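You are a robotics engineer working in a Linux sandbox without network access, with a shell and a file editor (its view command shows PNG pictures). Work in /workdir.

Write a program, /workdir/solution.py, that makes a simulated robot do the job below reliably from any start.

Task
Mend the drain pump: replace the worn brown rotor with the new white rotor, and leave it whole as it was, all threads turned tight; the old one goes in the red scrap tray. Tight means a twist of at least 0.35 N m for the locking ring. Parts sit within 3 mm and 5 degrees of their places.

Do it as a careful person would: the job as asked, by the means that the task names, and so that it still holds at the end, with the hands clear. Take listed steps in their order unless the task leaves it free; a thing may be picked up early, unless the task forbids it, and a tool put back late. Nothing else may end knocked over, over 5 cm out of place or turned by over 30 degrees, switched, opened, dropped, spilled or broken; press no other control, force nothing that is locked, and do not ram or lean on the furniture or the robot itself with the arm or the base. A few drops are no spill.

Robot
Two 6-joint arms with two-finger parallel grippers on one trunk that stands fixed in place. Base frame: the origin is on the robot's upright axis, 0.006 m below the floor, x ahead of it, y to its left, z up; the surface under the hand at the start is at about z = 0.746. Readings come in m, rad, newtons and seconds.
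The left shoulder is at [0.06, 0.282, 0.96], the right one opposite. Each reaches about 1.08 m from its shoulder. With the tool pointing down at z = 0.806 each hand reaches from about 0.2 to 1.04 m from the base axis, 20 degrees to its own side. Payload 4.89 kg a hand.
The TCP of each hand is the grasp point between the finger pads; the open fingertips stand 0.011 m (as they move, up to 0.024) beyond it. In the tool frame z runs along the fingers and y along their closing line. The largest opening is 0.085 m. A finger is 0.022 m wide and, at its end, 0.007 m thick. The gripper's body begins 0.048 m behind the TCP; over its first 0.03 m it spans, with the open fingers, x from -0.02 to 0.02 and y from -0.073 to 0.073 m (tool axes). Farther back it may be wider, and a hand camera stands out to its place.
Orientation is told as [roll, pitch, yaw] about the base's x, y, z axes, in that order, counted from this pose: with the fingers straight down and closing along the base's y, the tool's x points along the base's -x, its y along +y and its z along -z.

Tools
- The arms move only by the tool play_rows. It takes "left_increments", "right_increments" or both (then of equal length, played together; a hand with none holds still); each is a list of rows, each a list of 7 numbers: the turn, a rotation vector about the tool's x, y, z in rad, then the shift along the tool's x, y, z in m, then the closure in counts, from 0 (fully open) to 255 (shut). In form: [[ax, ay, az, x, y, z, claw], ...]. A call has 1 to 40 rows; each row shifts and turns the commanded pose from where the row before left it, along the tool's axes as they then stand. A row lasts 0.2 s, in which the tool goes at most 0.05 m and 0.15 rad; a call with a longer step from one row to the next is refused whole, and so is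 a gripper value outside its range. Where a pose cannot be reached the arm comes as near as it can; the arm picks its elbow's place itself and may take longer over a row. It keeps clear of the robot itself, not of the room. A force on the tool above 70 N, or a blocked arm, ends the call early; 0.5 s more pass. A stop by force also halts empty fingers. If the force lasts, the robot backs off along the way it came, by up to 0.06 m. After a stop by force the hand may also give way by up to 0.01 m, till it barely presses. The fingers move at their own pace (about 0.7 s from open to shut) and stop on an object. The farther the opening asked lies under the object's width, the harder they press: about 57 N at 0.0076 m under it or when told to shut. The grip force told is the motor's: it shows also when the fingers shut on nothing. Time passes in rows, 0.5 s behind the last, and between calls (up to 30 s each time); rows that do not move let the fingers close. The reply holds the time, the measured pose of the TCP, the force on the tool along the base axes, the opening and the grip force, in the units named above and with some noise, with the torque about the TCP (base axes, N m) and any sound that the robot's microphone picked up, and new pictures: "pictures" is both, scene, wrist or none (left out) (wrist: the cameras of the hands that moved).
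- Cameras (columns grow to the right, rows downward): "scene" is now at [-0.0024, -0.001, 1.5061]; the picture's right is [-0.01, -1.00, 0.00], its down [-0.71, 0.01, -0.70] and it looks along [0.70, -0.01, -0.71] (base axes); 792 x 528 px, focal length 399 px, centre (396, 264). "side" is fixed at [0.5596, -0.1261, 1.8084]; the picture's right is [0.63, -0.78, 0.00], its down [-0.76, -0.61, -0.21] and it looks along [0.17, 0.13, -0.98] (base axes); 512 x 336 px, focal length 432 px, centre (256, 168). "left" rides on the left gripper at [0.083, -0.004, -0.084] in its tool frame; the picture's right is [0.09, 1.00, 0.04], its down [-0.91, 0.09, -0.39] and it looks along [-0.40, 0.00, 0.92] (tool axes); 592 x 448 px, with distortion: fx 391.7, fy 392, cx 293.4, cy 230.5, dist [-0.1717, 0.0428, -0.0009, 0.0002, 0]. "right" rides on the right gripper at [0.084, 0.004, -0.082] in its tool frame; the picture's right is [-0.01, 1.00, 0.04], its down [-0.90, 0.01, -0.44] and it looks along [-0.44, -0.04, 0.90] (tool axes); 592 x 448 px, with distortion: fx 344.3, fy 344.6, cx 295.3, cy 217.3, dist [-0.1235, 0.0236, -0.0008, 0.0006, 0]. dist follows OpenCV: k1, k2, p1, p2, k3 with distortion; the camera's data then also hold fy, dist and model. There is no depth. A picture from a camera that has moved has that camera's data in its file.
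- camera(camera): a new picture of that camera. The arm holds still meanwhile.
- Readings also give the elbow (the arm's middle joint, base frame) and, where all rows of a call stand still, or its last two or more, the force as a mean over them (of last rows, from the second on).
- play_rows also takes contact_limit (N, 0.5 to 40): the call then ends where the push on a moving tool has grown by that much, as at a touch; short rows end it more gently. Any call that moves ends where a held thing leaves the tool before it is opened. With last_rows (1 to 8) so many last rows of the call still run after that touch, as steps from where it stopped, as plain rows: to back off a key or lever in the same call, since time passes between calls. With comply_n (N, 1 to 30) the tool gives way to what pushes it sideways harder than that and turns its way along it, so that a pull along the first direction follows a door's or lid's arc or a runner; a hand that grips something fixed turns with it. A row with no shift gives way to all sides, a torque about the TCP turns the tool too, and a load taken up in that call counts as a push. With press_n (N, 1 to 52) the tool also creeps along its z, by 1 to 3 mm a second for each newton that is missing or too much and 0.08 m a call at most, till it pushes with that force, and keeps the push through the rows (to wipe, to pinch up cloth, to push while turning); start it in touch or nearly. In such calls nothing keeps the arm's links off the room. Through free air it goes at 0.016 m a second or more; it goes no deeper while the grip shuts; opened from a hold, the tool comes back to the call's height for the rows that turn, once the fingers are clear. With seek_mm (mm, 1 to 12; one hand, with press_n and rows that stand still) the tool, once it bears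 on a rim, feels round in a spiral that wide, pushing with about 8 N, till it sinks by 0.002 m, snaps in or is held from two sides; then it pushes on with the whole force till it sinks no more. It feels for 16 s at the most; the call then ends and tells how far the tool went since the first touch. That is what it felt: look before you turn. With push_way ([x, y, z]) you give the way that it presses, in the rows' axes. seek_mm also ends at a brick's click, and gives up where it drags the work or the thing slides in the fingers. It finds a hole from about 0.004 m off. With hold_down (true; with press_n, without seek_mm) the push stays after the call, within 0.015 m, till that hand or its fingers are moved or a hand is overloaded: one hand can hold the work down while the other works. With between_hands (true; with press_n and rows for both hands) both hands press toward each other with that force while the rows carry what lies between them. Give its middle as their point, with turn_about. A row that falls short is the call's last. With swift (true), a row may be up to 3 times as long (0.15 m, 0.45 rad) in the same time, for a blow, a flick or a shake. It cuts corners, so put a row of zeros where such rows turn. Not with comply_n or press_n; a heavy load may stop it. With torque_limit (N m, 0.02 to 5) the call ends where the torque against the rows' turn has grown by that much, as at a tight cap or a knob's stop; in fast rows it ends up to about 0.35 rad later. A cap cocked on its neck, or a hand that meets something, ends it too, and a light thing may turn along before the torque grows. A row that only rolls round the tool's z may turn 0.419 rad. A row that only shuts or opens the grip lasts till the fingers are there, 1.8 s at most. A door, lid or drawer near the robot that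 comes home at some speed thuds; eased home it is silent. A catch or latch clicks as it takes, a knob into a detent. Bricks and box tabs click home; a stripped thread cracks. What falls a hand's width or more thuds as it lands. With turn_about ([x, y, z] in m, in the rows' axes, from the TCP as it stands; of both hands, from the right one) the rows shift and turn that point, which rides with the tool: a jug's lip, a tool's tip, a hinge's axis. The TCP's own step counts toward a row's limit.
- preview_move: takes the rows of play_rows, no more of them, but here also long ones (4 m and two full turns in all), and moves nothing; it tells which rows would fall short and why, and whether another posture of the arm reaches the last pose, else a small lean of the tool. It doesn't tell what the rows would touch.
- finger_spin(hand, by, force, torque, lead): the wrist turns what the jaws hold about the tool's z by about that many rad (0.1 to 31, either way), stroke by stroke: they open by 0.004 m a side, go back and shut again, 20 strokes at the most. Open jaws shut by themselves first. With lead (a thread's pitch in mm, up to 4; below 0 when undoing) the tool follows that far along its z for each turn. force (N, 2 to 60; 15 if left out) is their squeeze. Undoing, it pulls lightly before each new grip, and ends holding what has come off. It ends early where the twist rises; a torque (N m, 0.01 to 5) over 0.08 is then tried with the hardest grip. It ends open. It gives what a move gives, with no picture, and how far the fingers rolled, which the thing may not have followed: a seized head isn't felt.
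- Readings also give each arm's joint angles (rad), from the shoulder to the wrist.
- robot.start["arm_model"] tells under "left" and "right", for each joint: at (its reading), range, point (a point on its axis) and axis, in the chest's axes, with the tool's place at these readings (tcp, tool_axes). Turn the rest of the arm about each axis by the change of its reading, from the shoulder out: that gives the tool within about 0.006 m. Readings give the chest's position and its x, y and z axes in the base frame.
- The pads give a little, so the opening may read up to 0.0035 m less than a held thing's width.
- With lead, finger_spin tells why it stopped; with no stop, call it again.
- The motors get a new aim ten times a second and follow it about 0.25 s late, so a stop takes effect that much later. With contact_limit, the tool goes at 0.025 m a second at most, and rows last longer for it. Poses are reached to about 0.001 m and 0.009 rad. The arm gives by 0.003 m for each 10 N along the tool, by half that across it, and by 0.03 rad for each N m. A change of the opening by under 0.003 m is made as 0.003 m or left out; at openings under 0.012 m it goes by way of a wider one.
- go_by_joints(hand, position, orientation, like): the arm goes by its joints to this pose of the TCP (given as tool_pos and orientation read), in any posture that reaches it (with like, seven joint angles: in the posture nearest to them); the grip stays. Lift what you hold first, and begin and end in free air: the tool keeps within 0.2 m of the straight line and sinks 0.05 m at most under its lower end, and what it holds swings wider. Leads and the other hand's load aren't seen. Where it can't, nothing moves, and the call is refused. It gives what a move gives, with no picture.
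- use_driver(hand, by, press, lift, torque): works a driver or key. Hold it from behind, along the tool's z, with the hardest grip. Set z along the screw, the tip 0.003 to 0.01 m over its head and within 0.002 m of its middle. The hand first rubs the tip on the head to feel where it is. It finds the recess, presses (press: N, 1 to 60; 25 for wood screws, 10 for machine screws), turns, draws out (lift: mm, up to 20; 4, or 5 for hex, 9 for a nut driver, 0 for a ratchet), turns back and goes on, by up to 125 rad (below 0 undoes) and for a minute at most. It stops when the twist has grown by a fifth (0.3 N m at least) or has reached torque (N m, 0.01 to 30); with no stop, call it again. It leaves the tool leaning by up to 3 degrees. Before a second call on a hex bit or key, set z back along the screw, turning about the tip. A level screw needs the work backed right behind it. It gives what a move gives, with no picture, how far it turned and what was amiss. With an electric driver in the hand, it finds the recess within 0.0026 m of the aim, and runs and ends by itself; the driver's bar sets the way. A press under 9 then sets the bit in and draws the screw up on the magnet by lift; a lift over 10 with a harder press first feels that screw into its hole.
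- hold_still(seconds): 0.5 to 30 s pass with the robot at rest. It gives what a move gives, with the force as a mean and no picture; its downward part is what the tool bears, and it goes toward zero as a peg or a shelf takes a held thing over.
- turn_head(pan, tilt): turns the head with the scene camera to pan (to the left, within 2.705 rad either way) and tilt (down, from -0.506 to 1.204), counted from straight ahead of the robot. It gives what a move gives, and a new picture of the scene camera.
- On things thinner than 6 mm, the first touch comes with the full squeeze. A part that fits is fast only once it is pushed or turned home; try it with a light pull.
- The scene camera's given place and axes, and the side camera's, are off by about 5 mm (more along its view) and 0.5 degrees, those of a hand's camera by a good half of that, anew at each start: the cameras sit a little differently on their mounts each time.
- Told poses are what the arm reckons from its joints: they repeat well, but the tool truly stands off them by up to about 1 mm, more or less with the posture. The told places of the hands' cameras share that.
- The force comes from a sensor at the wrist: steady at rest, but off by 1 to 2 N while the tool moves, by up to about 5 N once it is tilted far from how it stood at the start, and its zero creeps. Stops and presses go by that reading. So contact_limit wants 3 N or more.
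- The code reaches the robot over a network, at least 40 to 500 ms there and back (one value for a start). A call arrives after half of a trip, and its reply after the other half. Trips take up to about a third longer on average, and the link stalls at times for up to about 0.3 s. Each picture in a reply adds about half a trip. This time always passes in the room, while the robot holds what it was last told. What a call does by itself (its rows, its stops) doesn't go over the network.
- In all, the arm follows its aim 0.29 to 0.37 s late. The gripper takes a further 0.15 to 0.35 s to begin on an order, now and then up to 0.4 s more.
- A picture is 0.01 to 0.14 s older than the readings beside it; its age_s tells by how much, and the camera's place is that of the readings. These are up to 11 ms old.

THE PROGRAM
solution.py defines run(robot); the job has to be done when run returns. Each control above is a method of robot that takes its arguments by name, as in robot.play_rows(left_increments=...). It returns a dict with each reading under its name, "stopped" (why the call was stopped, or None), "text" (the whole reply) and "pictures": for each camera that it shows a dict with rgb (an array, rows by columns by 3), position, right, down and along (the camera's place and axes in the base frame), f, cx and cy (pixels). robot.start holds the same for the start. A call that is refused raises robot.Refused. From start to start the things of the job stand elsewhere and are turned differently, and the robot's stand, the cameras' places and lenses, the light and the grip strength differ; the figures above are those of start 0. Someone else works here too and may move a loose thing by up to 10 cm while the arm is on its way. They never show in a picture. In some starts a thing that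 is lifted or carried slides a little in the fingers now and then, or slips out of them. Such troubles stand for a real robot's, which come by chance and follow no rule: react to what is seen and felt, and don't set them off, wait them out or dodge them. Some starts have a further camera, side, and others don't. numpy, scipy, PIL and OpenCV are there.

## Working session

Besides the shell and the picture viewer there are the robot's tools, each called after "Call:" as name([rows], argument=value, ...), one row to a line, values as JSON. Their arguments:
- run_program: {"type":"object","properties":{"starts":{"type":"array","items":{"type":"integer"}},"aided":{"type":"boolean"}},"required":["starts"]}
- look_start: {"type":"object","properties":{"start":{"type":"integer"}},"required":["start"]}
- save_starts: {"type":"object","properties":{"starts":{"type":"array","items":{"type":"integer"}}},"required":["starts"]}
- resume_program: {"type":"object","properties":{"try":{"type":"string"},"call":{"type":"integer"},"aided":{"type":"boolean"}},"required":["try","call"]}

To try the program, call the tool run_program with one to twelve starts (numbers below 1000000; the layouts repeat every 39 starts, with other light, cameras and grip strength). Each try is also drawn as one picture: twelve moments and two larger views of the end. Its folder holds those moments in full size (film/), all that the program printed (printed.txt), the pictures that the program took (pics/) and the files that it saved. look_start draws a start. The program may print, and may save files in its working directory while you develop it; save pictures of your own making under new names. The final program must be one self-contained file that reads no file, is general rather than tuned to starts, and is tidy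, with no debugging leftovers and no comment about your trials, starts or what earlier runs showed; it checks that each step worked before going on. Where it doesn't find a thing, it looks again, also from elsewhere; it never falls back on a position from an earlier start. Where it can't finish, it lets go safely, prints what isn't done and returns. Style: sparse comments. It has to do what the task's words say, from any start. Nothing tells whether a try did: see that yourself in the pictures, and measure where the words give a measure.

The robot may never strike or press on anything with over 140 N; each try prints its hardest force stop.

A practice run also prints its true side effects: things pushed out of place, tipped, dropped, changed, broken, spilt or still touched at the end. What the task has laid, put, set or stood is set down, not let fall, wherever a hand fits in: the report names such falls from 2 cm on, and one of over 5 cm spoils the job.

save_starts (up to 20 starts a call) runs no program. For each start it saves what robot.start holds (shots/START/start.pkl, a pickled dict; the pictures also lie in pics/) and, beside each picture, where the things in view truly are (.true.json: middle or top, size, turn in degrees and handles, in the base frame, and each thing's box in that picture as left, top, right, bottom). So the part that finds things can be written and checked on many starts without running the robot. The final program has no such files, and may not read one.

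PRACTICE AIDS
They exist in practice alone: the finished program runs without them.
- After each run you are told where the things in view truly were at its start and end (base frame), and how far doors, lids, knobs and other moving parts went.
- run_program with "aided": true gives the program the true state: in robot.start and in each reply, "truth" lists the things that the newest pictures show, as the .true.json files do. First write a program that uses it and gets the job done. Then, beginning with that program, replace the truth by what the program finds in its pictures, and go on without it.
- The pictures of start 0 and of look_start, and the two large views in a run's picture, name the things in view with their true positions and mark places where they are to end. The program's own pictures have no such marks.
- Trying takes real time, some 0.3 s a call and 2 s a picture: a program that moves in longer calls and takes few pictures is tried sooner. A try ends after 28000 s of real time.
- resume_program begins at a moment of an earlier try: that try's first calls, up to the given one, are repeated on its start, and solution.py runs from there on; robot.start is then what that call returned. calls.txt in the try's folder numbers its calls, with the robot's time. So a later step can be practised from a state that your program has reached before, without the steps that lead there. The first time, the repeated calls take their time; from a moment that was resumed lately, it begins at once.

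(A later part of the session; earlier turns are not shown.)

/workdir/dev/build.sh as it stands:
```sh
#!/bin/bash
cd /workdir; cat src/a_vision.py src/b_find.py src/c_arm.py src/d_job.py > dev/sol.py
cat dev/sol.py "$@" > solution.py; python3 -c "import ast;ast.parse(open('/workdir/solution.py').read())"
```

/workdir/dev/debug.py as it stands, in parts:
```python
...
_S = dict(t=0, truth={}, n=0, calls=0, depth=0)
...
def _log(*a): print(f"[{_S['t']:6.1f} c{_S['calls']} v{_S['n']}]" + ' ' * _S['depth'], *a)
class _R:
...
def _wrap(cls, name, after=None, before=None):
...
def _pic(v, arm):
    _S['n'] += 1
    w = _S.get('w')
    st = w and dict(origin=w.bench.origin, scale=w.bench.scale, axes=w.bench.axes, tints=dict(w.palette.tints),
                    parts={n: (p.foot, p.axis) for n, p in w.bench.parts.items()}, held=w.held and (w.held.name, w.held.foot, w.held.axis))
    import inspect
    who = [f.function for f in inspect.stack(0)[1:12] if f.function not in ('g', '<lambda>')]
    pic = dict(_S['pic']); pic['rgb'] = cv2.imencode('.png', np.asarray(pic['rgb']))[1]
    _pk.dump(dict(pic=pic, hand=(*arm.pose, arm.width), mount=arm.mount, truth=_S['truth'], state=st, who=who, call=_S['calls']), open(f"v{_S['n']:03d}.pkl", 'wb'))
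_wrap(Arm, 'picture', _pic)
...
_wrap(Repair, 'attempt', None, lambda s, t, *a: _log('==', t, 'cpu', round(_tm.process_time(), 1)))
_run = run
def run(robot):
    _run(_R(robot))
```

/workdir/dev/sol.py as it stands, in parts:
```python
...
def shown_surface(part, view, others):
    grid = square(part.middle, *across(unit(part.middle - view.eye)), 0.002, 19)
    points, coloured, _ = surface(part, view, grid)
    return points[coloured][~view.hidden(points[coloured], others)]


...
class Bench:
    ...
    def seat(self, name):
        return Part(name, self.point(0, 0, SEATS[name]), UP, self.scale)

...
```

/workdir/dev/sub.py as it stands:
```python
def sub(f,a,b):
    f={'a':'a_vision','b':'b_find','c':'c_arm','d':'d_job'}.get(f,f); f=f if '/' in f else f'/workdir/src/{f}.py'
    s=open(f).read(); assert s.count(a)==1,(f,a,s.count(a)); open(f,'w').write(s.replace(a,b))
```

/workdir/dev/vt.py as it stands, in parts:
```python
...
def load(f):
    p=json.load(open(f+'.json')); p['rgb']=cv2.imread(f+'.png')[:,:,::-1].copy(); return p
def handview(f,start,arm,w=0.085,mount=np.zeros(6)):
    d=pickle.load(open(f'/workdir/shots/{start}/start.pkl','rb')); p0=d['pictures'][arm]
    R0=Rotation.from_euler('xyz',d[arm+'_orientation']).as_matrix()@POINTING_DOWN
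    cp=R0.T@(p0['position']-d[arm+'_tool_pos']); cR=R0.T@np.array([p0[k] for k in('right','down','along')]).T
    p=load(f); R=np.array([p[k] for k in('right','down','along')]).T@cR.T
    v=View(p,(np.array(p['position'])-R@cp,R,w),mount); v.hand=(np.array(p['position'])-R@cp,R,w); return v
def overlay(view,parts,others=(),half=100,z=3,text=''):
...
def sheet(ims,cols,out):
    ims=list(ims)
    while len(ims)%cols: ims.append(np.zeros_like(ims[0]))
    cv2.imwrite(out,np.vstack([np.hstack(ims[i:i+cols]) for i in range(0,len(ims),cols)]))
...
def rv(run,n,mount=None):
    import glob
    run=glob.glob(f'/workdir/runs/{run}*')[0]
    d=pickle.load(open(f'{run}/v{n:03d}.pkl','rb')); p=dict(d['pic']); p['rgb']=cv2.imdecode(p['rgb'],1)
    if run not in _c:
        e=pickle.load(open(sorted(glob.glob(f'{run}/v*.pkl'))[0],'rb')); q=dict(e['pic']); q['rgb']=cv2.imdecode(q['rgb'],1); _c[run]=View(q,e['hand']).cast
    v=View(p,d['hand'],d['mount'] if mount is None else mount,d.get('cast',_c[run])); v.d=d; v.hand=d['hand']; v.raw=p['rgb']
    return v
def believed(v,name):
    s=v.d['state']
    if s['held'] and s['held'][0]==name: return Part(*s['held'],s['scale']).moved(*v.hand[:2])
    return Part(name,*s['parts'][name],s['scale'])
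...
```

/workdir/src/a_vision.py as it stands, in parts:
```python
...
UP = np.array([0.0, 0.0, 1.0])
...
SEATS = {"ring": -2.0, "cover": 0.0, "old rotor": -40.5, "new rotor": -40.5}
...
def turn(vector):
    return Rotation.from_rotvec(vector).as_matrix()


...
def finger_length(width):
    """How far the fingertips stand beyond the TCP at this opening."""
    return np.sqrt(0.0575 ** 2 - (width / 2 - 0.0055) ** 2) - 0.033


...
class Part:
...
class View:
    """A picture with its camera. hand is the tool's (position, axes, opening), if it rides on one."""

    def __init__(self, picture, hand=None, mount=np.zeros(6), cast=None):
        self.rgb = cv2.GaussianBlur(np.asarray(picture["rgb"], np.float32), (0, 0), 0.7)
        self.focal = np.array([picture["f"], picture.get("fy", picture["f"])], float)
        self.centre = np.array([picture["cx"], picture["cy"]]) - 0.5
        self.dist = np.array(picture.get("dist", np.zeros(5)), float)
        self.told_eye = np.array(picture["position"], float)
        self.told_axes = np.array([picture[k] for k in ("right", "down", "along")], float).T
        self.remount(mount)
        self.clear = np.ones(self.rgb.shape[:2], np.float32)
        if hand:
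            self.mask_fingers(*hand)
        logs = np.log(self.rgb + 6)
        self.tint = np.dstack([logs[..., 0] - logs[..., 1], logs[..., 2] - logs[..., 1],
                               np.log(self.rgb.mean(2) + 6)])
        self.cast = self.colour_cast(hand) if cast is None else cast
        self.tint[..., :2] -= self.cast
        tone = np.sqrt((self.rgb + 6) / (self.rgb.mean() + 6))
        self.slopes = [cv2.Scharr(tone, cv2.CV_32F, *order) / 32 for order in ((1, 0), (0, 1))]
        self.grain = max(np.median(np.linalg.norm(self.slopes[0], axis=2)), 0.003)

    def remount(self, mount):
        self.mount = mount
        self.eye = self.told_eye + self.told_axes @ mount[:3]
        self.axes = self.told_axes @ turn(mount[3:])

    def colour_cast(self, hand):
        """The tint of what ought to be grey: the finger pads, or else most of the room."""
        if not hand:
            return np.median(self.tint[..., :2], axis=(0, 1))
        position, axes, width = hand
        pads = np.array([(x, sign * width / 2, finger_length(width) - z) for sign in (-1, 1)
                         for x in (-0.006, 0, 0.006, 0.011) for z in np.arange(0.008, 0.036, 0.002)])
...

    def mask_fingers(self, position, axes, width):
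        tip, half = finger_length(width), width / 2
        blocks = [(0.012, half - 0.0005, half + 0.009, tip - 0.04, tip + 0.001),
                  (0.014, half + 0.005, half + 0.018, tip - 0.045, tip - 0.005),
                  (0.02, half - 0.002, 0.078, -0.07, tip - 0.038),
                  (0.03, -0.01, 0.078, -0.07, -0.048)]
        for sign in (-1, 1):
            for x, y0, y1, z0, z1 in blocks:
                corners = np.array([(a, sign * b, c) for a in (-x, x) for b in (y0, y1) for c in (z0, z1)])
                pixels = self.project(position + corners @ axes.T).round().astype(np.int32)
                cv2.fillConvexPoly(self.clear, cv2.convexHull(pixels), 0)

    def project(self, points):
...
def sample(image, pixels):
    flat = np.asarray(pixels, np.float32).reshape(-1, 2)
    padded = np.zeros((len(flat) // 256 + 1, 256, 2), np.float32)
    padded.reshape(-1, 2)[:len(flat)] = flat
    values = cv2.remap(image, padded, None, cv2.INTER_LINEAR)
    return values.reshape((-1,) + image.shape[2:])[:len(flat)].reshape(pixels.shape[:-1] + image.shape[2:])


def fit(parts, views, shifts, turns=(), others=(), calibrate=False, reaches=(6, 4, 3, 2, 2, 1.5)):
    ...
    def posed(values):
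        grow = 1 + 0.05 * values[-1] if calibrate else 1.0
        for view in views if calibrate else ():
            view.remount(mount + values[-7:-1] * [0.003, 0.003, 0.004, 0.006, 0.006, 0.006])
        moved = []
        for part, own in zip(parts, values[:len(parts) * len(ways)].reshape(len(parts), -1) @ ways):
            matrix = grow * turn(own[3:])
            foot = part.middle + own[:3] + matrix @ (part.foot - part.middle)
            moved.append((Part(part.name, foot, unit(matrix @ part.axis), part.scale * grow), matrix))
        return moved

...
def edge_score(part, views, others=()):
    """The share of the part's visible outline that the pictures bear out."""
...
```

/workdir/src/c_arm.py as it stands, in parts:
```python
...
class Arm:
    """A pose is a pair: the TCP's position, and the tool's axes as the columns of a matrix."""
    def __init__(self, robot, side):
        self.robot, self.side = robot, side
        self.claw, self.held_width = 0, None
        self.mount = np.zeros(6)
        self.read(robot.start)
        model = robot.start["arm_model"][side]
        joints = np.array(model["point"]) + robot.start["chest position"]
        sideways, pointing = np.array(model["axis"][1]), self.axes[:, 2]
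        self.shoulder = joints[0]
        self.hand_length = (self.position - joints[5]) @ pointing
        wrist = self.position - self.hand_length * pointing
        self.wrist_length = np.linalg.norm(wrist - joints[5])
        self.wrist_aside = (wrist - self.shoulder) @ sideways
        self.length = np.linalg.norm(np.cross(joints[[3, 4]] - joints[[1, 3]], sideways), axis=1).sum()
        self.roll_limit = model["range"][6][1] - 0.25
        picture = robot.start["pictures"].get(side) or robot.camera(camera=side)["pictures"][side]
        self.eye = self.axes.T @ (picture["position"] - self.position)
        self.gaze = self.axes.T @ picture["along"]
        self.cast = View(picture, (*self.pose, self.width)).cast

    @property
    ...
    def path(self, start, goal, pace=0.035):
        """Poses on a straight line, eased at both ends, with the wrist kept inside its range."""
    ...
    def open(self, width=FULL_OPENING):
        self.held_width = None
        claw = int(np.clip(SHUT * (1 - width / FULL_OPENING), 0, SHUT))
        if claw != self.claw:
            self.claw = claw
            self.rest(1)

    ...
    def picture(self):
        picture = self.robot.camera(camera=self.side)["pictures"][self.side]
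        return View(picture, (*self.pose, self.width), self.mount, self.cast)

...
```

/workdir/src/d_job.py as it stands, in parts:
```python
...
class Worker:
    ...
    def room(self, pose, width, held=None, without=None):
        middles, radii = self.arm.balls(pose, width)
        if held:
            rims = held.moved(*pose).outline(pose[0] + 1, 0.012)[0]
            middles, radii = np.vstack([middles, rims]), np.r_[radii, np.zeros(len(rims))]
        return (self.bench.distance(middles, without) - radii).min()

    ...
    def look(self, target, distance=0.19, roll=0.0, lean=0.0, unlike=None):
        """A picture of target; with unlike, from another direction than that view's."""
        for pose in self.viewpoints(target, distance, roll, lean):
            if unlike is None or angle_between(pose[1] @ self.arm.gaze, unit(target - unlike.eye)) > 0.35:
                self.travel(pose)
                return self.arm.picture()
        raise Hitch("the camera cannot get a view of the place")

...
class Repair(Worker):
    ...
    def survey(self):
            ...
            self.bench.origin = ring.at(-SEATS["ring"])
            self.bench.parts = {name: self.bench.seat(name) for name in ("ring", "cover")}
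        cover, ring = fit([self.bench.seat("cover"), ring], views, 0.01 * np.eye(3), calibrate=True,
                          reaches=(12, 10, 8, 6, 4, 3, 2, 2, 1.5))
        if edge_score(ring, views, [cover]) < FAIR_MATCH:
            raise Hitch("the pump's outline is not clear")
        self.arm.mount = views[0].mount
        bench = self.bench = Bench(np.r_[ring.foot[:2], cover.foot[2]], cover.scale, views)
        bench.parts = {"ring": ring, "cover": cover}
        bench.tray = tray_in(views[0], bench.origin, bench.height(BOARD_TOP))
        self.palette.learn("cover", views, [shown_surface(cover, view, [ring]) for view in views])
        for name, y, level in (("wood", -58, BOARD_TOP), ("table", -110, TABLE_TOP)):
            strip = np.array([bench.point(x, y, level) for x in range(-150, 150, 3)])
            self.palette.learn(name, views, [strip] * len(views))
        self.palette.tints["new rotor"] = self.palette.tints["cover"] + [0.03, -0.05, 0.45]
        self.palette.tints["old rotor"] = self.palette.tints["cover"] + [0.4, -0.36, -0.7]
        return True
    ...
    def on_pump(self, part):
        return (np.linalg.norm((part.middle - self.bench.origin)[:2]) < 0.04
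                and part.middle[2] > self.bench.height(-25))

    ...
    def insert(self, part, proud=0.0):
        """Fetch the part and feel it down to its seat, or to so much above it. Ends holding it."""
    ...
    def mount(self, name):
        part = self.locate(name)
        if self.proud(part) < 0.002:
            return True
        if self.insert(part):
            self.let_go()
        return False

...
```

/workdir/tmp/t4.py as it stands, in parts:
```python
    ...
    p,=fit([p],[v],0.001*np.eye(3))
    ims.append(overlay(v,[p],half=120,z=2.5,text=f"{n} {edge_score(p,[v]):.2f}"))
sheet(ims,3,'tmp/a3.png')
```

```bash
cd /workdir && python3 - <<'E'
import sys; sys.path.insert(0,'dev')
from sub import sub
sub('a','''        self.remount(mount)
        self.clear = np.ones(self.rgb.shape[:2], np.float32)
        if hand:
            self.mask_fingers(*hand)
''','''        self.eye, self.axes, self.hand = self.told_eye, self.told_axes, hand
        self.clear = np.ones(self.rgb.shape[:2], np.float32)
        if hand:
            self.remount(np.r_[self.mount_offset(), 0, 0, 0] if mount is None else mount)
            self.mask_fingers()
''')
sub('a','mount=np.zeros(6), cast=None','mount=None, cast=None')
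sub('a','self.colour_cast(hand) if','self.colour_cast() if')
sub('a','''        self.mount = mount
        self.eye = self.told_eye + self.told_axes @ mount[:3]
        self.axes = self.told_axes @ turn(mount[3:])

    def colour_cast(self, hand):
        """The tint of what ought to be grey: the finger pads, or else most of the room."""
        if not hand:
            return np.median(self.tint[..., :2], axis=(0, 1))
        position, axes, width = hand
''','''        """Correct the camera's place by a shift and a turn about the TCP, in the tool's axes."""
        position, axes, _ = self.hand
        twist = turn(axes @ mount[3:])
        self.mount = mount
        self.eye = position + twist @ (self.told_eye + axes @ mount[:3] - position)
        self.axes = twist @ self.told_axes

    def mount_offset(self):
        """How far the camera sits off its told place, judged by the edges of the finger pads."""
        position, axes, width = self.hand
        tip, half = finger_length(width), width / 2
        # Each mark is a point on an edge and the way to its lighter side.
        marks = np.array([mark for t in np.linspace(0, 1, 12) for mark in (
            (0.011, half + 0.0013, tip - 0.005 - 0.028 * t, 0, 1, 0),
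            (0.011, half + 0.0066, tip - 0.012 - 0.021 * t, 0, -1, 0),
            (-0.011, half, tip - 0.005 - 0.028 * t, -1, -0.5, 0),
            (0.016 * t - 0.008, half, tip, 0, -1, 1))])
        points, ways = np.hsplit(np.vstack([marks, marks * [1, -1, 1, 1, -1, 1]]), 2)
        grey, offset = self.rgb.mean(2), np.zeros(3)
        for step, aside in ((0.001, 0.001), (0.0001, 0.0003)):
            offsets = offset + step * (np.indices((23, 23, 23)).reshape(3, -1).T - 11)
            light, dark = (sample(grey, self.project(position + (side - offsets[:, None]) @ axes.T))
                           for side in (points + aside * ways, points - aside * ways))
            offset = offsets[np.minimum((light - dark) / (light + dark + 1), 0.3).mean(1).argmax()]
        return offset

    def colour_cast(self):
        """The tint of what ought to be grey: the finger pads, or else most of the room."""
        if not self.hand:
            return np.median(self.tint[..., :2], axis=(0, 1))
        position, axes, width = self.hand
''')
sub('a','''    def mask_fingers(self, position, axes, width):
''','''    def mask_fingers(self):
        position, axes, width = self.hand
''')
sub('a','[0.003, 0.003, 0.004, 0.006, 0.006, 0.006]','np.repeat([0.00005, 0.006], 3)')
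sub('c','''        self.mount = np.zeros(6)
''','')
sub('c','''        self.eye = self.axes.T @ (picture["position"] - self.position)
        self.gaze = self.axes.T @ picture["along"]
        self.cast = View(picture, (*self.pose, self.width)).cast
''','''        view = View(picture, (*self.pose, self.width))
        self.mount, self.cast = view.mount, view.cast
        self.eye, self.gaze = (view.eye - self.position) @ self.axes, view.axes[:, 2] @ self.axes
''')
sub('d','''bench.parts = {"ring": ring, "cover": cover}''','''bench.parts = {"ring": ring, "cover": cover, "old rotor": bench.seat("old rotor")}''')
sub('dev/debug.py','''_run = run
def run(robot):
    _run(_R(robot))
''','''class _Abort(Exception): pass
def _hitch(*a):
    _S['h'] = _S.get('h', 0) + 1
    if _S['h'] > _MAXH: raise _Abort
_wrap(Worker, 'recover', None, _hitch)
def _budget(*a):
    if _S['n'] > _MAXV: raise _Abort
_wrap(Arm, 'picture', None, _budget)
_MAXH, _MAXV = 3, 150
_run = run
def run(robot):
    try: _run(_R(robot))
    except _Abort: print('ABORT')
''')
sub('dev/debug.py','mount=arm.mount,','mount=arm.mount, cast=arm.cast,')
E
cat > dev/extra.py <<'E'
_seen=set()
def _extra(r, s, n):
    key=(n, s.on_pump(r))
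    if key in _seen: return
    _seen.add(key)
    for d,roll,lean in ((0.17,0,0.5),(0.17,-0.5,0.8),(0.15,2.0,0)):
        with suppress(Hitch): s.look(r.middle,d,roll,lean); _log('extra',key)
_wrap(Worker,'locate',_extra)
_MAXH=1
E
sed -i 's/mount=np.zeros(6))/mount=None)/' dev/vt.py
dev/build.sh dev/debug.py dev/extra.py; cat > tmp/t7.py <<'E'
import sys; sys.path.insert(0,'dev')
from vt import *
class Rb: pass
r=Rb(); r.start=pickle.load(open(f'shots/0/start.pkl','rb')); t=time.time(); print(Arm(r,'right').mount*1000,time.time()-t)
E
python3 tmp/t7.py
```

```text
[ 1.  -4.  -3.9  0.   0.   0. ] 0.4837214946746826
```

Call:
run_program(starts=[0,21], aided=true)

```text
start 0: the program ran to its end; ended at 822 s after 314 calls; force stops 0; side effects: none; picture: runs/012_start0/film.png
truly, at the start (base frame, m): white rotor middle [0.845, -0.194, 0.791], turned 3.0 degrees; pump cover middle [0.759, -0.041, 0.858], turned -44.0 degrees; locking ring middle [0.759, -0.041, 0.842], turned -44.0 degrees; worn brown rotor middle [0.759, -0.041, 0.823], turned -44.0 degrees; red scrap tray top [0.64, 0.094, 0.763], turned 127.0 degrees; long silver link middle [0.543, 0.294, 0.759], turned -148.0 degrees; red scrap tray middle [0.64, 0.094, 0.772], turned 127.0 degrees; pump motor middle [0.781, -0.034, 0.8], turned -44.0 degrees
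truly, at the end (base frame, m): white rotor middle [0.845, -0.194, 0.791], turned 3.0 degrees; pump cover middle [0.544, -0.065, 0.77], turned -42.0 degrees; locking ring middle [0.646, -0.16, 0.756], turned 148.0 degrees; worn brown rotor middle [0.759, -0.041, 0.823], turned -43.0 degrees; red scrap tray top [0.64, 0.094, 0.763], turned 127.0 degrees; pump motor middle [0.781, -0.034, 0.8], turned -43.0 degrees; pump work board middle [0.789, -0.01, 0.764], turned -44.0 degrees; red scrap tray middle [0.64, 0.094, 0.772], turned 127.0 degrees; drain pump leaflet middle [1.066, 0.132, 0.879], turned -46.0 degrees; long silver link middle [0.543, 0.294, 0.759], turned -148.0 degrees
best 0.22 of 24 first [0.11, 0.1]
[ 349.1 c142 v50] examine old rotor NONE best 0.17 of 24 first [0.11, 0.14]
[ 363.2 c148 v53] examine old rotor NONE best 0.14 of 25 first [0.09, 0.08]
[ 378.7 c154 v56] examine old rotor NONE best 0.12 of 24 first [0.06, 0.06]
[ 391.4 c158 v58] examine old rotor NONE best 0.13 of 24 first [0.08, 0.08]
[ 405.5 c162 v60] examine old rotor NONE best 0.21 of 18 first [0.09, 0.09]
[ 431.1 c172 v65] examine old rotor NONE best 0 of 0 first []
[ 440.4 c176 v67] examine old rotor NONE best 0 of 0 first []
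[ 448.6 c180 v69] examine old rotor NONE best 0 of 0 first []
[ 471.5 c188 v73] examine old rotor NONE best 0 of 0 first []
[ 486.4 c194 v76] examine old rotor NONE best 0.13 of 9 first [0.13, 0.09]
[ 496.8 c198 v78] examine old rotor NONE best 0.11 of 12 first [0.03, 0.05]
[ 513.3 c204 v81] examine old rotor NONE best 0.19 of 24 first [0.15, 0.15]
[ 544.4 c214 v86] examine old rotor NONE best 0.17 of 25 first [0.09, 0.09]
[ 556.3 c218 v88] examine old rotor NONE best 0.14 of 24 first [0.09, 0.11]
[ 567.6 c222 v90] examine old rotor NONE best 0.14 of 24 first [0.05, 0.07]
[ 588.5 c228 v93] examine old rotor NONE best 0.19 of 24 first [0.18, 0.18]
While trying to put the worn rotor in the scrap tray: the old rotor is nowhere to be seen.
[ 595.1 c230 v94] tray [0.6388 0.0925 0.772 ] [0.14   0.1168 0.028 ] [0.64, 0.094, 0.772]
[ 605.7 c236 v97] examine old rotor NONE best 0.1 of 21 first [0.09, 0.09]
[ 617.5 c240 v99] examine old rotor NONE best 0.11 of 24 first [0.05, 0.08]
[ 631.8 c244 v101] examine old rotor NONE best 0.21 of 18 first [0.08, 0.08]
[ 652.2 c252 v105] examine old rotor NONE best 0.19 of 24 first [0.16, 0.11]
[ 665.0 c256 v107] examine old rotor NONE best 0.2 of 24 first [0.15, 0.12]
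[ 677.4 c260 v109] examine old rotor NONE best 0.18 of 24 first [0.15, 0.15]
[ 699.0 c268 v113] examine old rotor NONE best 0.15 of 24 first [0.11, 0.07]
[ 715.2 c274 v116] examine old rotor NONE best 0 of 0 first []
[ 724.8 c278 v118] examine old rotor NONE best 0 of 0 first []
[ 733.0 c282 v120] examine old rotor NONE best 0 of 0 first []
[ 759.9 c294 v126] examine old rotor NONE best 0.02 of 8 first [0.01, 0.02]
[ 776.1 c300 v129] examine old rotor NONE best 0.12 of 13 first [0.1, 0.04]
[ 796.6 c306 v132] examine old rotor NONE best 0.11 of 24 first [0.07, 0.06]
[ 821.1 c314 v136] examine old rotor NONE best 0.19 of 24 first [0.1, 0.13]
While trying to put the worn rotor in the scrap tray: the old rotor is nowhere to be seen.
ABORT

start 21: the program ran to its end; ended at 661 s after 284 calls; force stops 0; side effects: none; picture: runs/012_start21/film.png
truly, at the start (base frame, m): white rotor middle [0.495, -0.133, 0.764], turned 162.0 degrees; pump cover middle [0.547, -0.002, 0.833], turned -73.0 degrees; locking ring middle [0.547, -0.002, 0.819], turned -21.0 degrees; red scrap tray top [0.521, 0.13, 0.752], turned -70.0 degrees; long silver link middle [0.68, 0.429, 0.748], turned 143.0 degrees; red scrap tray middle [0.521, 0.13, 0.76], turned -70.0 degrees; drain pump leaflet middle [0.856, -0.057, 0.87], turned -78.0 degrees; pump motor middle [0.567, -0.006, 0.783], turned -73.0 degrees; pump work board middle [0.582, 0.009, 0.752], turned -73.0 degrees
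truly, at the end (base frame, m): white rotor middle [0.495, -0.133, 0.764], turned 162.0 degrees; pump cover middle [0.357, -0.15, 0.757], turned -74.0 degrees; locking ring middle [0.393, -0.016, 0.745], turned -175.0 degrees; worn brown rotor middle [0.547, -0.002, 0.803], turned -73.0 degrees; red scrap tray top [0.521, 0.13, 0.752], turned -70.0 degrees; red scrap tray middle [0.521, 0.13, 0.76], turned -70.0 degrees; pump motor middle [0.567, -0.006, 0.783], turned -72.0 degrees; pump work board middle [0.582, 0.009, 0.752], turned -73.0 degrees
74.0 best 0.59 of 2 first [0.59, 0.59]
[ 251.3 c116 v37] extra ('cover', np.False_)
[ 251.3 c116 v37] == put the worn rotor in the scrap tray cpu 6.2
[ 258.1 c118 v38] tray [0.52   0.1305 0.7618] [0.1307 0.11   0.028 ] [0.521, 0.13, 0.76]
[ 265.8 c122 v40] examine old rotor NONE best 0.11 of 10 first [0.03, 0.03]
[ 278.1 c128 v43] examine old rotor NONE best 0.21 of 25 first [0.12, 0.1]
[ 288.9 c132 v45] examine old rotor NONE best 0.08 of 16 first [0.06, 0.07]
[ 301.5 c138 v48] examine old rotor NONE best 0.11 of 16 first [0.03, 0.03]
[ 312.0 c142 v50] examine old rotor NONE best 0.06 of 1 first [0.06]
[ 321.2 c146 v52] examine old rotor NONE best 0.05 of 9 first [0.05, 0.04]
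[ 337.4 c154 v56] examine old rotor NONE best 0.18 of 25 first [0.12, 0.1]
[ 353.0 c160 v59] examine old rotor NONE best 0.09 of 16 first [0.06, 0.07]
[ 372.1 c168 v63] examine old rotor NONE best 0.11 of 5 first [0.07, 0.07]
[ 399.5 c180 v69] examine old rotor NONE best 0 of 0 first []
[ 416.2 c186 v72] examine old rotor NONE best 0.05 of 9 first [0.04, 0.03]
[ 432.1 c192 v75] examine old rotor NONE best 0.08 of 8 first [0.05, 0.07]
[ 442.0 c196 v77] examine old rotor NONE best 0.08 of 13 first [0.05, 0.07]
[ 460.2 c202 v80] examine old rotor NONE best 0.07 of 18 first [0.04, 0.04]
[ 470.4 c206 v82] examine old rotor NONE best 0.1 of 16 first [0.04, 0.04]
While trying to put the worn rotor in the scrap tray: the old rotor is nowhere to be seen.
[ 475.1 c208 v83] tray [0.5205 0.1304 0.7618] [0.1305 0.1099 0.028 ] [0.521, 0.13, 0.76]
[ 487.8 c216 v87] examine old rotor NONE best 0.22 of 26 first [0.13, 0.08]
[ 498.6 c220 v89] examine old rotor NONE best 0.1 of 16 first [0.07, 0.06]
[ 520.9 c230 v94] examine old rotor NONE best 0 of 0 first []
[ 529.8 c234 v96] examine old rotor NONE best 0 of 0 first []
[ 538.7 c238 v98] examine old rotor NONE best 0.04 of 9 first [0.03, 0.03]
[ 553.1 c244 v101] examine old rotor NONE best 0.16 of 24 first [0.08, 0.08]
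[ 567.8 c250 v104] examine old rotor NONE best 0.19 of 25 first [0.03, 0.04]
[ 589.0 c258 v108] examine old rotor NONE best 0 of 0 first []
[ 601.6 c264 v111] examine old rotor NONE best 0.09 of 8 first [0.08, 0.06]
[ 627.0 c272 v115] examine old rotor NONE best 0.07 of 18 first [0.04, 0.04]
[ 637.0 c276 v117] examine old rotor NONE best 0.1 of 15 first [0.04, 0.02]
[ 654.5 c282 v120] examine old rotor NONE best 0.04 of 9 first [0.04, 0.03]
While trying to put the worn rotor in the scrap tray: the old rotor is nowhere to be seen.
ABORT
```

```bash
cd /workdir; grep -v "spin\|feel\|  !" runs/012_start0/printed.txt | head -42 | cut -c1-330;  grep -v "feel\|  !\|extra" runs/012_start21/printed.txt | head -38 | cut -c1-430; python3 - <<'E'
import sys; sys.path.insert(0,'dev')
from vt import *
ims=[]
for run,ns in (('012_start0',(39,40,42,43)),('012_start21',(39,40,42,43))):
  for n in ns:
    v=rv(run,n); s=v.d['state']; b=Part('old rotor',s['origin']+UP*SEATS['old rotor']*s['scale'],UP,s['scale']); h=Part('housing',s['origin'],UP,s['scale'])
    ims.append(overlay(v,[b,h],half=80,z=3,text=f"{n} {edge_score(b,[v],[h]):.2f} {edge_score(h,[v],[b]):.2f}"))
    print(np.median(sample(v.tint,v.project(shown_surface(b,v,[h]))),0),s['tints']['old rotor'],s['tints']['wood'])
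sheet(ims,4,'tmp/a5.png')
E
```

```text
[   4.7 c1 v0] arm right rough [ 0.7528 -0.0393  0.838 ]
[   4.7 c1 v0] == find the pump cpu 1.4
[  38.6 c15 v7] survey cover mid [ 0.7588 -0.0416  0.8576] tilt 0.0  ERR [-0.2 -0.6 -0.4] truetilt 0 yaw -44.0 | ring mid [ 0.7589 -0.0417  0.8408] tilt 0.0  ERR [-0.1 -0.7 -1.2] truetilt 0 yaw -44.0 k 1.0709 mount [ 1.  -4.  -3.9  5.5  2.7 -3.6] yaw -43.0 {'cover': array([-0.05,  0.1 ,  4.31], dtype=float32), 'wood': array([ 0.
[  38.6 c15 v7] == find the new rotor cpu 2.6
[  50.5 c21 v10] examine new rotor mid [ 0.8446 -0.1943  0.7901] tilt 1.2  ERR [-0.4 -0.3 -0.9] truetilt 0 yaw 3.0 best 0.63 of 5 first [0.63, 0.58]
[  50.5 c21 v10] == take off the locking ring cpu 3.5
[  59.5 c25 v12] examine ring mid [ 0.7589 -0.0418  0.8407] tilt 0.0  ERR [-0.1 -0.8 -1.3] truetilt 0 yaw -44.0 best 0.64 of 2 first [0.64, 0.63]
[  62.5 c27 v13] extra ('ring', np.True_)
[  65.5 c29 v14] extra ('ring', np.True_)
[  74.0 c31 v15] extra ('ring', np.True_)
[  80.7 c33 v16] spot [ 0.6447 -0.1598  0.7449] local [-0.0029 -0.1643 -0.0889]
[  89.9 c36 v17] confirm best 0.59 of 1 first [0.59]
[  95.9 c40 v18] confirm best 0.55 of 1 first [0.55]
[  98.7 c41 v18] took ring slant 0 tilt 0 roll 2.8 w 0.0611 0.0621 in hand [ 0.3  0.2 21.2] F [0.47 0.38 0.32]
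[ 156.1 c63 v19] hold ring mid [ 0.7579 -0.0428  0.9032] tilt 0.9  ERR [-1.1  0.2 -1.8] truetilt 0 yaw 163.0 in hand [-0.7  0.1 21.9] [ 0.6 -0.2] best 0.57 of 1 first [0.57]
[ 162.2 c65 v20] hold ring mid [ 0.6454 -0.1591  0.7786] tilt 0.2  ERR [-0.6 -0.1 -1.4] truetilt 1 yaw 148.0 in hand [-0.7  0.2 22. ] [ 0.9 -0.3] best 0.5 of 21 first [0.5, 0.28]
[ 168.8 c68 v20] let go ring [ 0.6446 -0.16    0.7449] F [-0.2  0.3  0.1]
[ 188.2 c76 v22] examine ring mid [ 0.6453 -0.1603  0.7547] tilt 0.0  ERR [-0.7 -0.3 -1.3] truetilt 0 yaw 148.0 best 0.6 of 2 first [0.6, 0.59]
[ 191.3 c78 v23] extra ('ring', np.False_)
[ 194.2 c80 v24] extra ('ring', np.False_)
[ 201.8 c82 v25] extra ('ring', np.False_)
[ 201.8 c82 v25] == take off the cover cpu 5.3
[ 212.1 c86 v27] examine cover mid [ 0.7586 -0.0417  0.8582] tilt 0.0  ERR [-0.4 -0.7  0.2] truetilt 0 yaw -43.0 best 0.46 of 26 first [0.46, 0.46]
[ 219.2 c88 v28] extra ('cover', np.True_)
[ 222.3 c90 v29] extra ('cover', np.True_)
[ 229.8 c92 v30] extra ('cover', np.True_)
[ 235.7 c94 v31] spot [ 0.5444 -0.0648  0.7449] local [-0.1408 -0.163  -0.0889]
[ 239.5 c96 v32] confirm best 0.46 of 1 first [0.46]
[ 247.2 c101 v33] confirm best 0.39 of 1 first [0.39]
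[ 250.0 c102 v33] took cover slant 0 tilt 0 roll 0.07 w 0.0277 0.0278 in hand [ 0.2  0.1 45.5] F [-0.47  0.58  0.71]
[ 252.3 c104 v34] hold cover mid [ 0.7584 -0.0417  0.8891] tilt 1.8  ERR [-0.6  0.3  0.1] truetilt 0 yaw -43.0 in hand [-0.7  0.2 45.7] [ 2.1 -0.3] best 0.42 of 21 first [0.42, 0.36]
[ 259.6 c106 v35] hold cover mid [ 0.5452 -0.0649  0.7935] tilt 0.8  ERR [0.2 0.1 0.5] truetilt 2 yaw -43.0 in hand [-1.1  0.2 45. ] [ 2.5 -0.4] best 0.33 of 21 first [0.33, 0.24]
[ 266.2 c109 v35] let go cover [ 0.5447 -0.0648  0.7476] F [ 0.6 -0.4  0.8]
[ 279.0 c116 v37] examine cover mid [ 0.544  -0.0651  0.7701] tilt 0.0  ERR [-0.  -0.1  0.1] truetilt 0 yaw -42.0 best 0.43 of 11 first [0.43, 0.43]
[ 283.8 c118 v38] extra ('cover', np.False_)
[ 286.7 c120 v39] extra ('cover', np.False_)
[ 294.3 c122 v40] extra ('cover', np.False_)
[ 294.3 c122 v40] == put the worn rotor in the scrap tray cpu 14.2
[ 301.0 c124 v41] tray [0.6388 0.0925 0.772 ] [0.14   0.1168 0.028 ] [0.64, 0.094, 0.772]
[ 309.5 c128 v43] examine old rotor NONE best 0.24 of 25 first [0.24, 0.24]
[ 324.4 c134 v46] examine old rotor NONE best 0.14 of 24 first [0.12, 0.14]
[ 337.1 c138 v48] examine old rotor NONE best 0.22 of 24 first [0.11, 0.1]
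[   4.7 c1 v0] arm right rough [0.5318 0.0021 0.838 ]
[   4.7 c1 v0] == find the pump cpu 1.3
[  35.6 c15 v7] survey cover mid [ 0.5475 -0.0023  0.834 ] tilt 0.0  ERR [ 0.5 -0.3  1. ] truetilt 0 yaw -73.0 | ring mid [ 0.5474 -0.0022  0.8202] tilt 0.0  ERR [ 0.4 -0.2  1.2] truetilt 0 yaw -21.0 k 0.9263 mount [-0.4  0.5  1.9 -2.2  0.6  1. ] yaw -72.0 {'cover': array([-0.03,  0.06,  4.28], dtype=float32), 'wood': array([ 0.18, -0.3 ,  4.56], dtype=float32), 'table': array([-0.29, -0.07,  4.28], dtype=float32), 'new rotor'
[  35.6 c15 v7] == find the new rotor cpu 2.4
[  46.1 c21 v10] examine new rotor mid [ 0.4954 -0.1328  0.764 ] tilt 1.6  ERR [0.4 0.2 0. ] truetilt 0 yaw 162.0 best 0.73 of 5 first [0.73, 0.69]
[  46.1 c21 v10] == take off the locking ring cpu 3.4
[  54.2 c25 v12] examine ring mid [ 0.5473 -0.0021  0.8196] tilt 1.3  ERR [ 0.3 -0.1  0.6] truetilt 0 yaw -21.0 best 0.79 of 2 first [0.79, 0.75]
[  72.7 c33 v16] spot [ 0.3926 -0.0158  0.7365] local [-0.0348 -0.1514 -0.0769]
[  81.8 c36 v17] confirm best 0.68 of 1 first [0.68]
[  85.9 c39 v18] confirm best 0.61 of 1 first [0.61]
[  88.7 c40 v18] took ring slant 0 tilt 0 roll 2.8 w 0.0533 0.0537 in hand [-0.  -0.  23.3] F [ 0.14 -2.    1.4 ]
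[  90.7 c41 v18] spin -0.3 roll 2.513 [ 0.5471 -0.0019  0.835 ] F [ 0.2 -1.6  2.7] T [ 0.1   0.07 -0.03] 0.0533
[  95.0 c42 v18] spin -5.32 roll -2.815 [ 0.5477 -0.0019  0.8366] F [ 0.9 -0.4  0. ] T [ 0.04  0.09 -0.03] 0.0533
[ 100.0 c44 v18] spin 5.62 roll 2.805 [ 0.5474 -0.0015  0.8362] F [ 0.2 -1.3 -0.7] T [0.19 0.03 0.01] 0.068
[ 104.1 c46 v18] spin -0.3 roll 2.502 [ 0.5475 -0.0016  0.8365] F [ 0.7 -0.8  0.1] T [ 0.11  0.11 -0.01] 0.0533
[ 108.5 c47 v18] spin -5.31 roll -2.802 [ 0.5474 -0.0018  0.8383] F [ 0.8 -1.2  0.4] T [ 0.26 -0.05  0.  ] 0.0533
[ 113.5 c49 v18] spin 5.61 roll 2.81 [ 0.5471 -0.0015  0.838 ] F [ 0.1 -0.2  0.2] T [0.01 0.01 0.  ] 0.0677
[ 117.6 c51 v18] spin -0.3 roll 2.511 [ 0.5471 -0.0015  0.8383] F [ 0.5 -0.2  0. ] T [ 0.03  0.1  -0.03] 0.0526
[ 121.9 c52 v18] spin -5.32 roll -2.813 [ 0.5477 -0.0018  0.8402] F [ 3.5 -1.9 -0.1] T [-0.03  0.03 -0.04] 0.0526
[ 129.7 c56 v18] spin 5.61 roll 2.804 [ 0.5477 -0.0015  0.8402] F [-0.3 -1.1 -0.2] T [ 0.14 -0.03  0.01] 0.0673
[ 133.8 c58 v18] spin -0.3 roll 2.501 [ 0.5473 -0.0016  0.8405] F [ 0.4 -0.7  0.2] T [ 0.11  0.09 -0.04] 0.0533
[ 138.1 c59 v18] spin -5.31 roll -2.805 [ 0.5476 -0.0018  0.8421] F [ 0.3 -0.7 -0.2] T [0.07 0.01 0.  ] 0.0533
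[ 143.7 c63 v19] hold ring mid [ 0.5456 -0.0022  0.8749] tilt 0.6  ERR [-1.4 -0.2 -1.1] truetilt 1 yaw -175.0 in hand [-2.  -0.2 25. ] [0.4 0.3] best 0.66 of 1 first [0.66]
[ 149.2 c65 v20] hold ring mid [ 0.3935 -0.0148  0.7693] tilt 0.0  ERR [-0.5  0.2 -0.7] truetilt 0 yaw -175.0 in hand [-1.4 -0.2 24.7] [0.3 0.1] best 0.67 of 1 first [0.67]
[ 154.6 c68 v20] let go ring [ 0.393  -0.0157  0.7364] F [ 0.8 -0.6  0.5]
[ 172.7 c76 v22] examine ring mid [ 0.3938 -0.0159  0.7447] tilt 0.0  ERR [ 0.8  0.1 -0.3] truetilt 0 yaw -175.0 best 0.73 of 2 first [0.73, 0.71]
[ 181.2 c80 v24] == take off the cover cpu 4.6
[ 189.7 c84 v26] examine cover mid [ 0.5475 -0.0019  0.834 ] tilt 0.0  ERR [0.5 0.1 1. ] truetilt 0 yaw -72.0 best 0.55 of 2 first [0.54, 0.55]
[ 208.2 c92 v30] spot [ 0.3578 -0.1506  0.7365] local [ 0.0827 -0.2264 -0.0769]
[ 211.5 c94 v31] confirm best 0.54 of 1 first [0.54]
[ 218.3 c99 v32] confirm best 0.49 of 1 first [0.49]
[ 220.3 c100 v32] took cover slant 0 tilt 0 roll -0.03 w 0.0223 0.0241 in hand [-0.6 -0.1 42.7] F [ 0.16 -0.4   0.26]
[ 222.3 c102 v33] hold cover mid [ 0.547  -0.002   0.8637] tilt 1.9  ERR [0.  0.  0.7] truetilt 0 yaw -72.0 in hand [-1.   0.  42.3] [2.2 0.2] best 0.6 of 1 first [0.6]
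[ 227.7 c104 v34] hold cover mid [ 0.3579 -0.1508  0.7813] tilt 0.2  ERR [-0.1  0.2  1.3] truetilt 2 yaw -72.0 in hand [-0.6 -0.2 42. ] [2.  0.3] best 0.59 of 1 first [0.59]
[ 232.6 c107 v34] let go cover [ 0.3576 -0.1495  0.7385] F [ 0.5 -0.4  0.2]
[ 244.6 c114 v36] examine cover mid [ 0.3577 -0.1494  0.7581] tilt 0.0  ERR [0.7 0.6 1.1] truetilt 0 yaw -74.0 best 0.59 of 2 first [0.59, 0.59]
[ 251.3 c116 v37] == put the worn rotor in the scrap tray cpu 6.2
[ 258.1 c118 v38] tray [0.52   0.1305 0.7618] [0.1307 0.11   0.028 ] [0.521, 0.13, 0.76]
[nan nan nan] [ 0.3529 -0.259   3.6089] [ 0.1749 -0.2668  4.5516]
[nan nan nan] [ 0.3529 -0.259   3.6089] [ 0.1749 -0.2668  4.5516]
[ 0.2338 -0.1696  3.454 ] [ 0.3529 -0.259   3.6089] [ 0.1749 -0.2668  4.5516]
[ 0.2443 -0.1744  3.5267] [ 0.3529 -0.259   3.6089] [ 0.1749 -0.2668  4.5516]
[ 0.2123 -0.2905  3.5382] [ 0.3747 -0.2952  3.5794] [ 0.1796 -0.2957  4.5608]
[ 0.2209 -0.2756  3.1494] [ 0.3747 -0.2952  3.5794] [ 0.1796 -0.2957  4.5608]
[ 0.2231 -0.3109  3.4713] [ 0.3747 -0.2952  3.5794] [ 0.1796 -0.2957  4.5608]
[ 0.2233 -0.3104  3.4475] [ 0.3747 -0.2952  3.5794] [ 0.1796 -0.2957  4.5608]
numpy/_core/fromnumeric.py:3860: RuntimeWarning: Mean of empty slice.
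  return _methods._mean(a, axis=axis, dtype=dtype,
numpy/_core/_methods.py:136: RuntimeWarning: invalid value encountered in divide
  ret = um.true_divide(
```

View /workdir/tmp/a5.png

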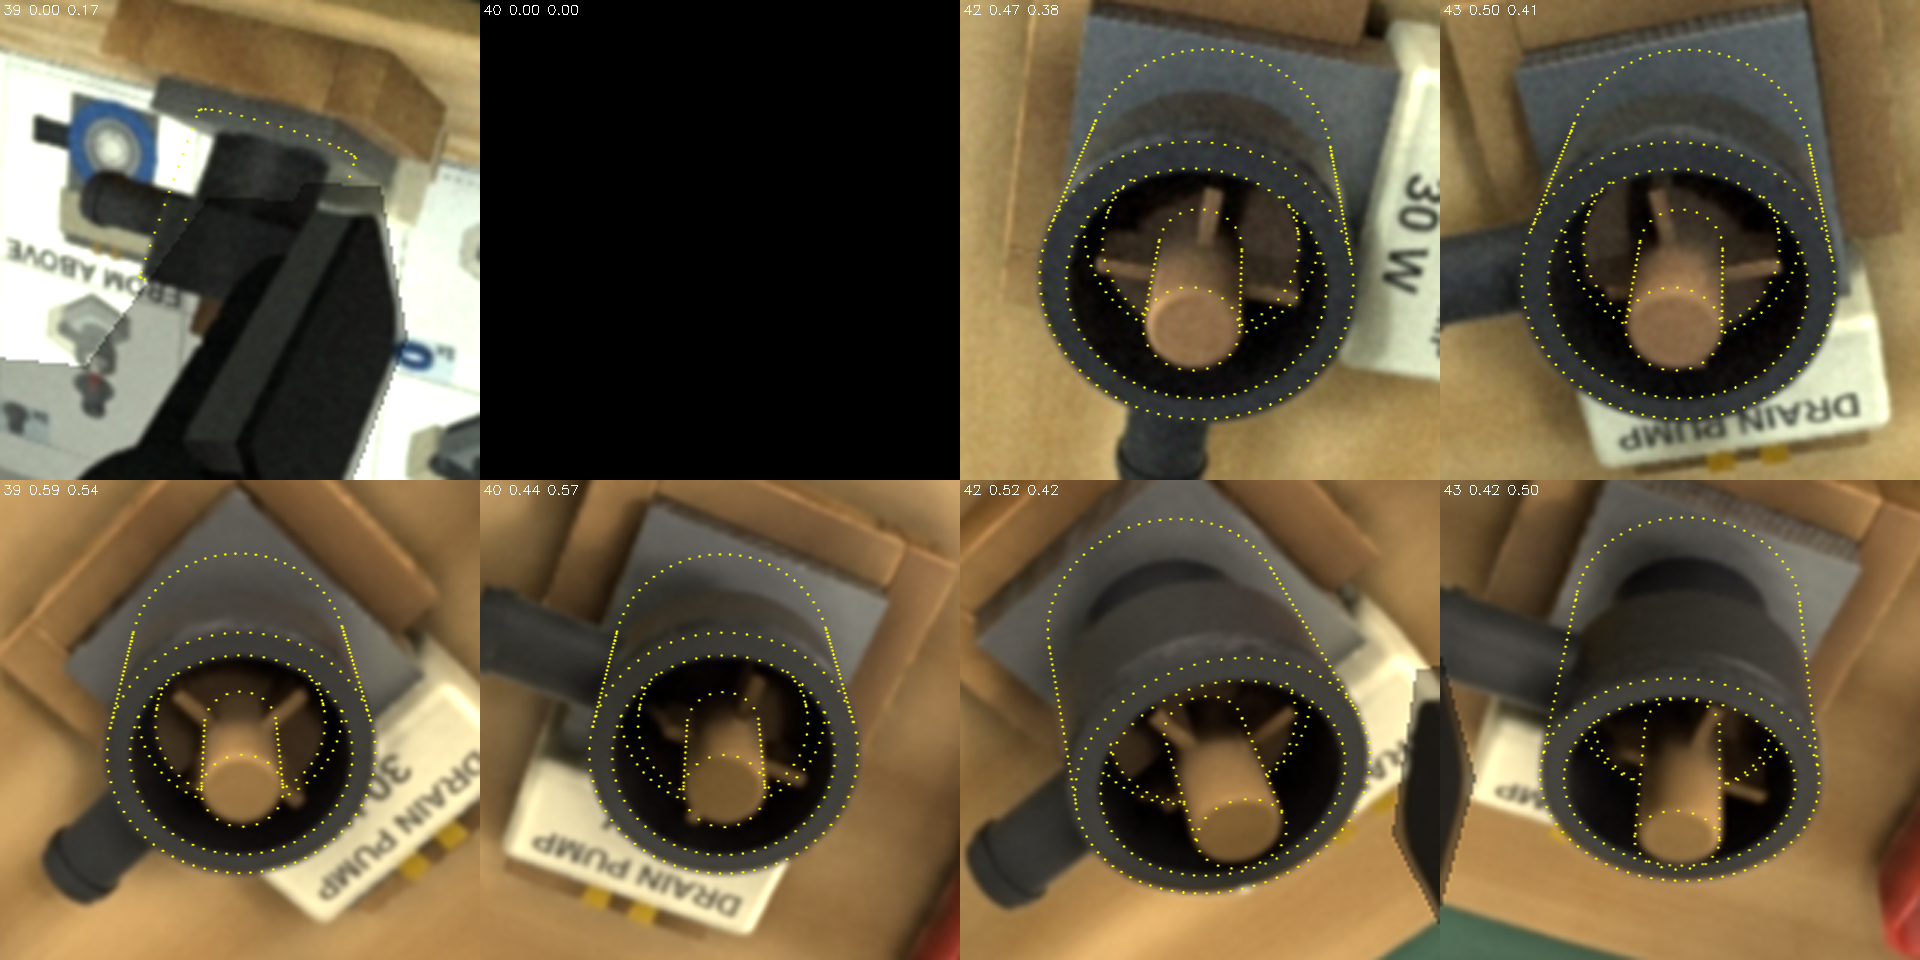

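```bash
cd /workdir && cat > tmp/t8.py <<'E'
import sys; sys.path.insert(0,'dev')
from vt import *
ims=[]
for run,name,ns in (('012_start0','cover',(28,29,38,39)),('012_start21','cover',(27,28,29,37)),('012_start0','ring',(13,14,23,24))):
  for n in ns:
    v=rv(run,n); p=believed(v,name)
    ims.append(overlay(v,[p],half=75,z=3.2,text=f"{n} {edge_score(p,[v]):.2f}"))
sheet(ims,4,'tmp/a6.png')
E
python3 tmp/t8.py
```

```text
(no output)
```

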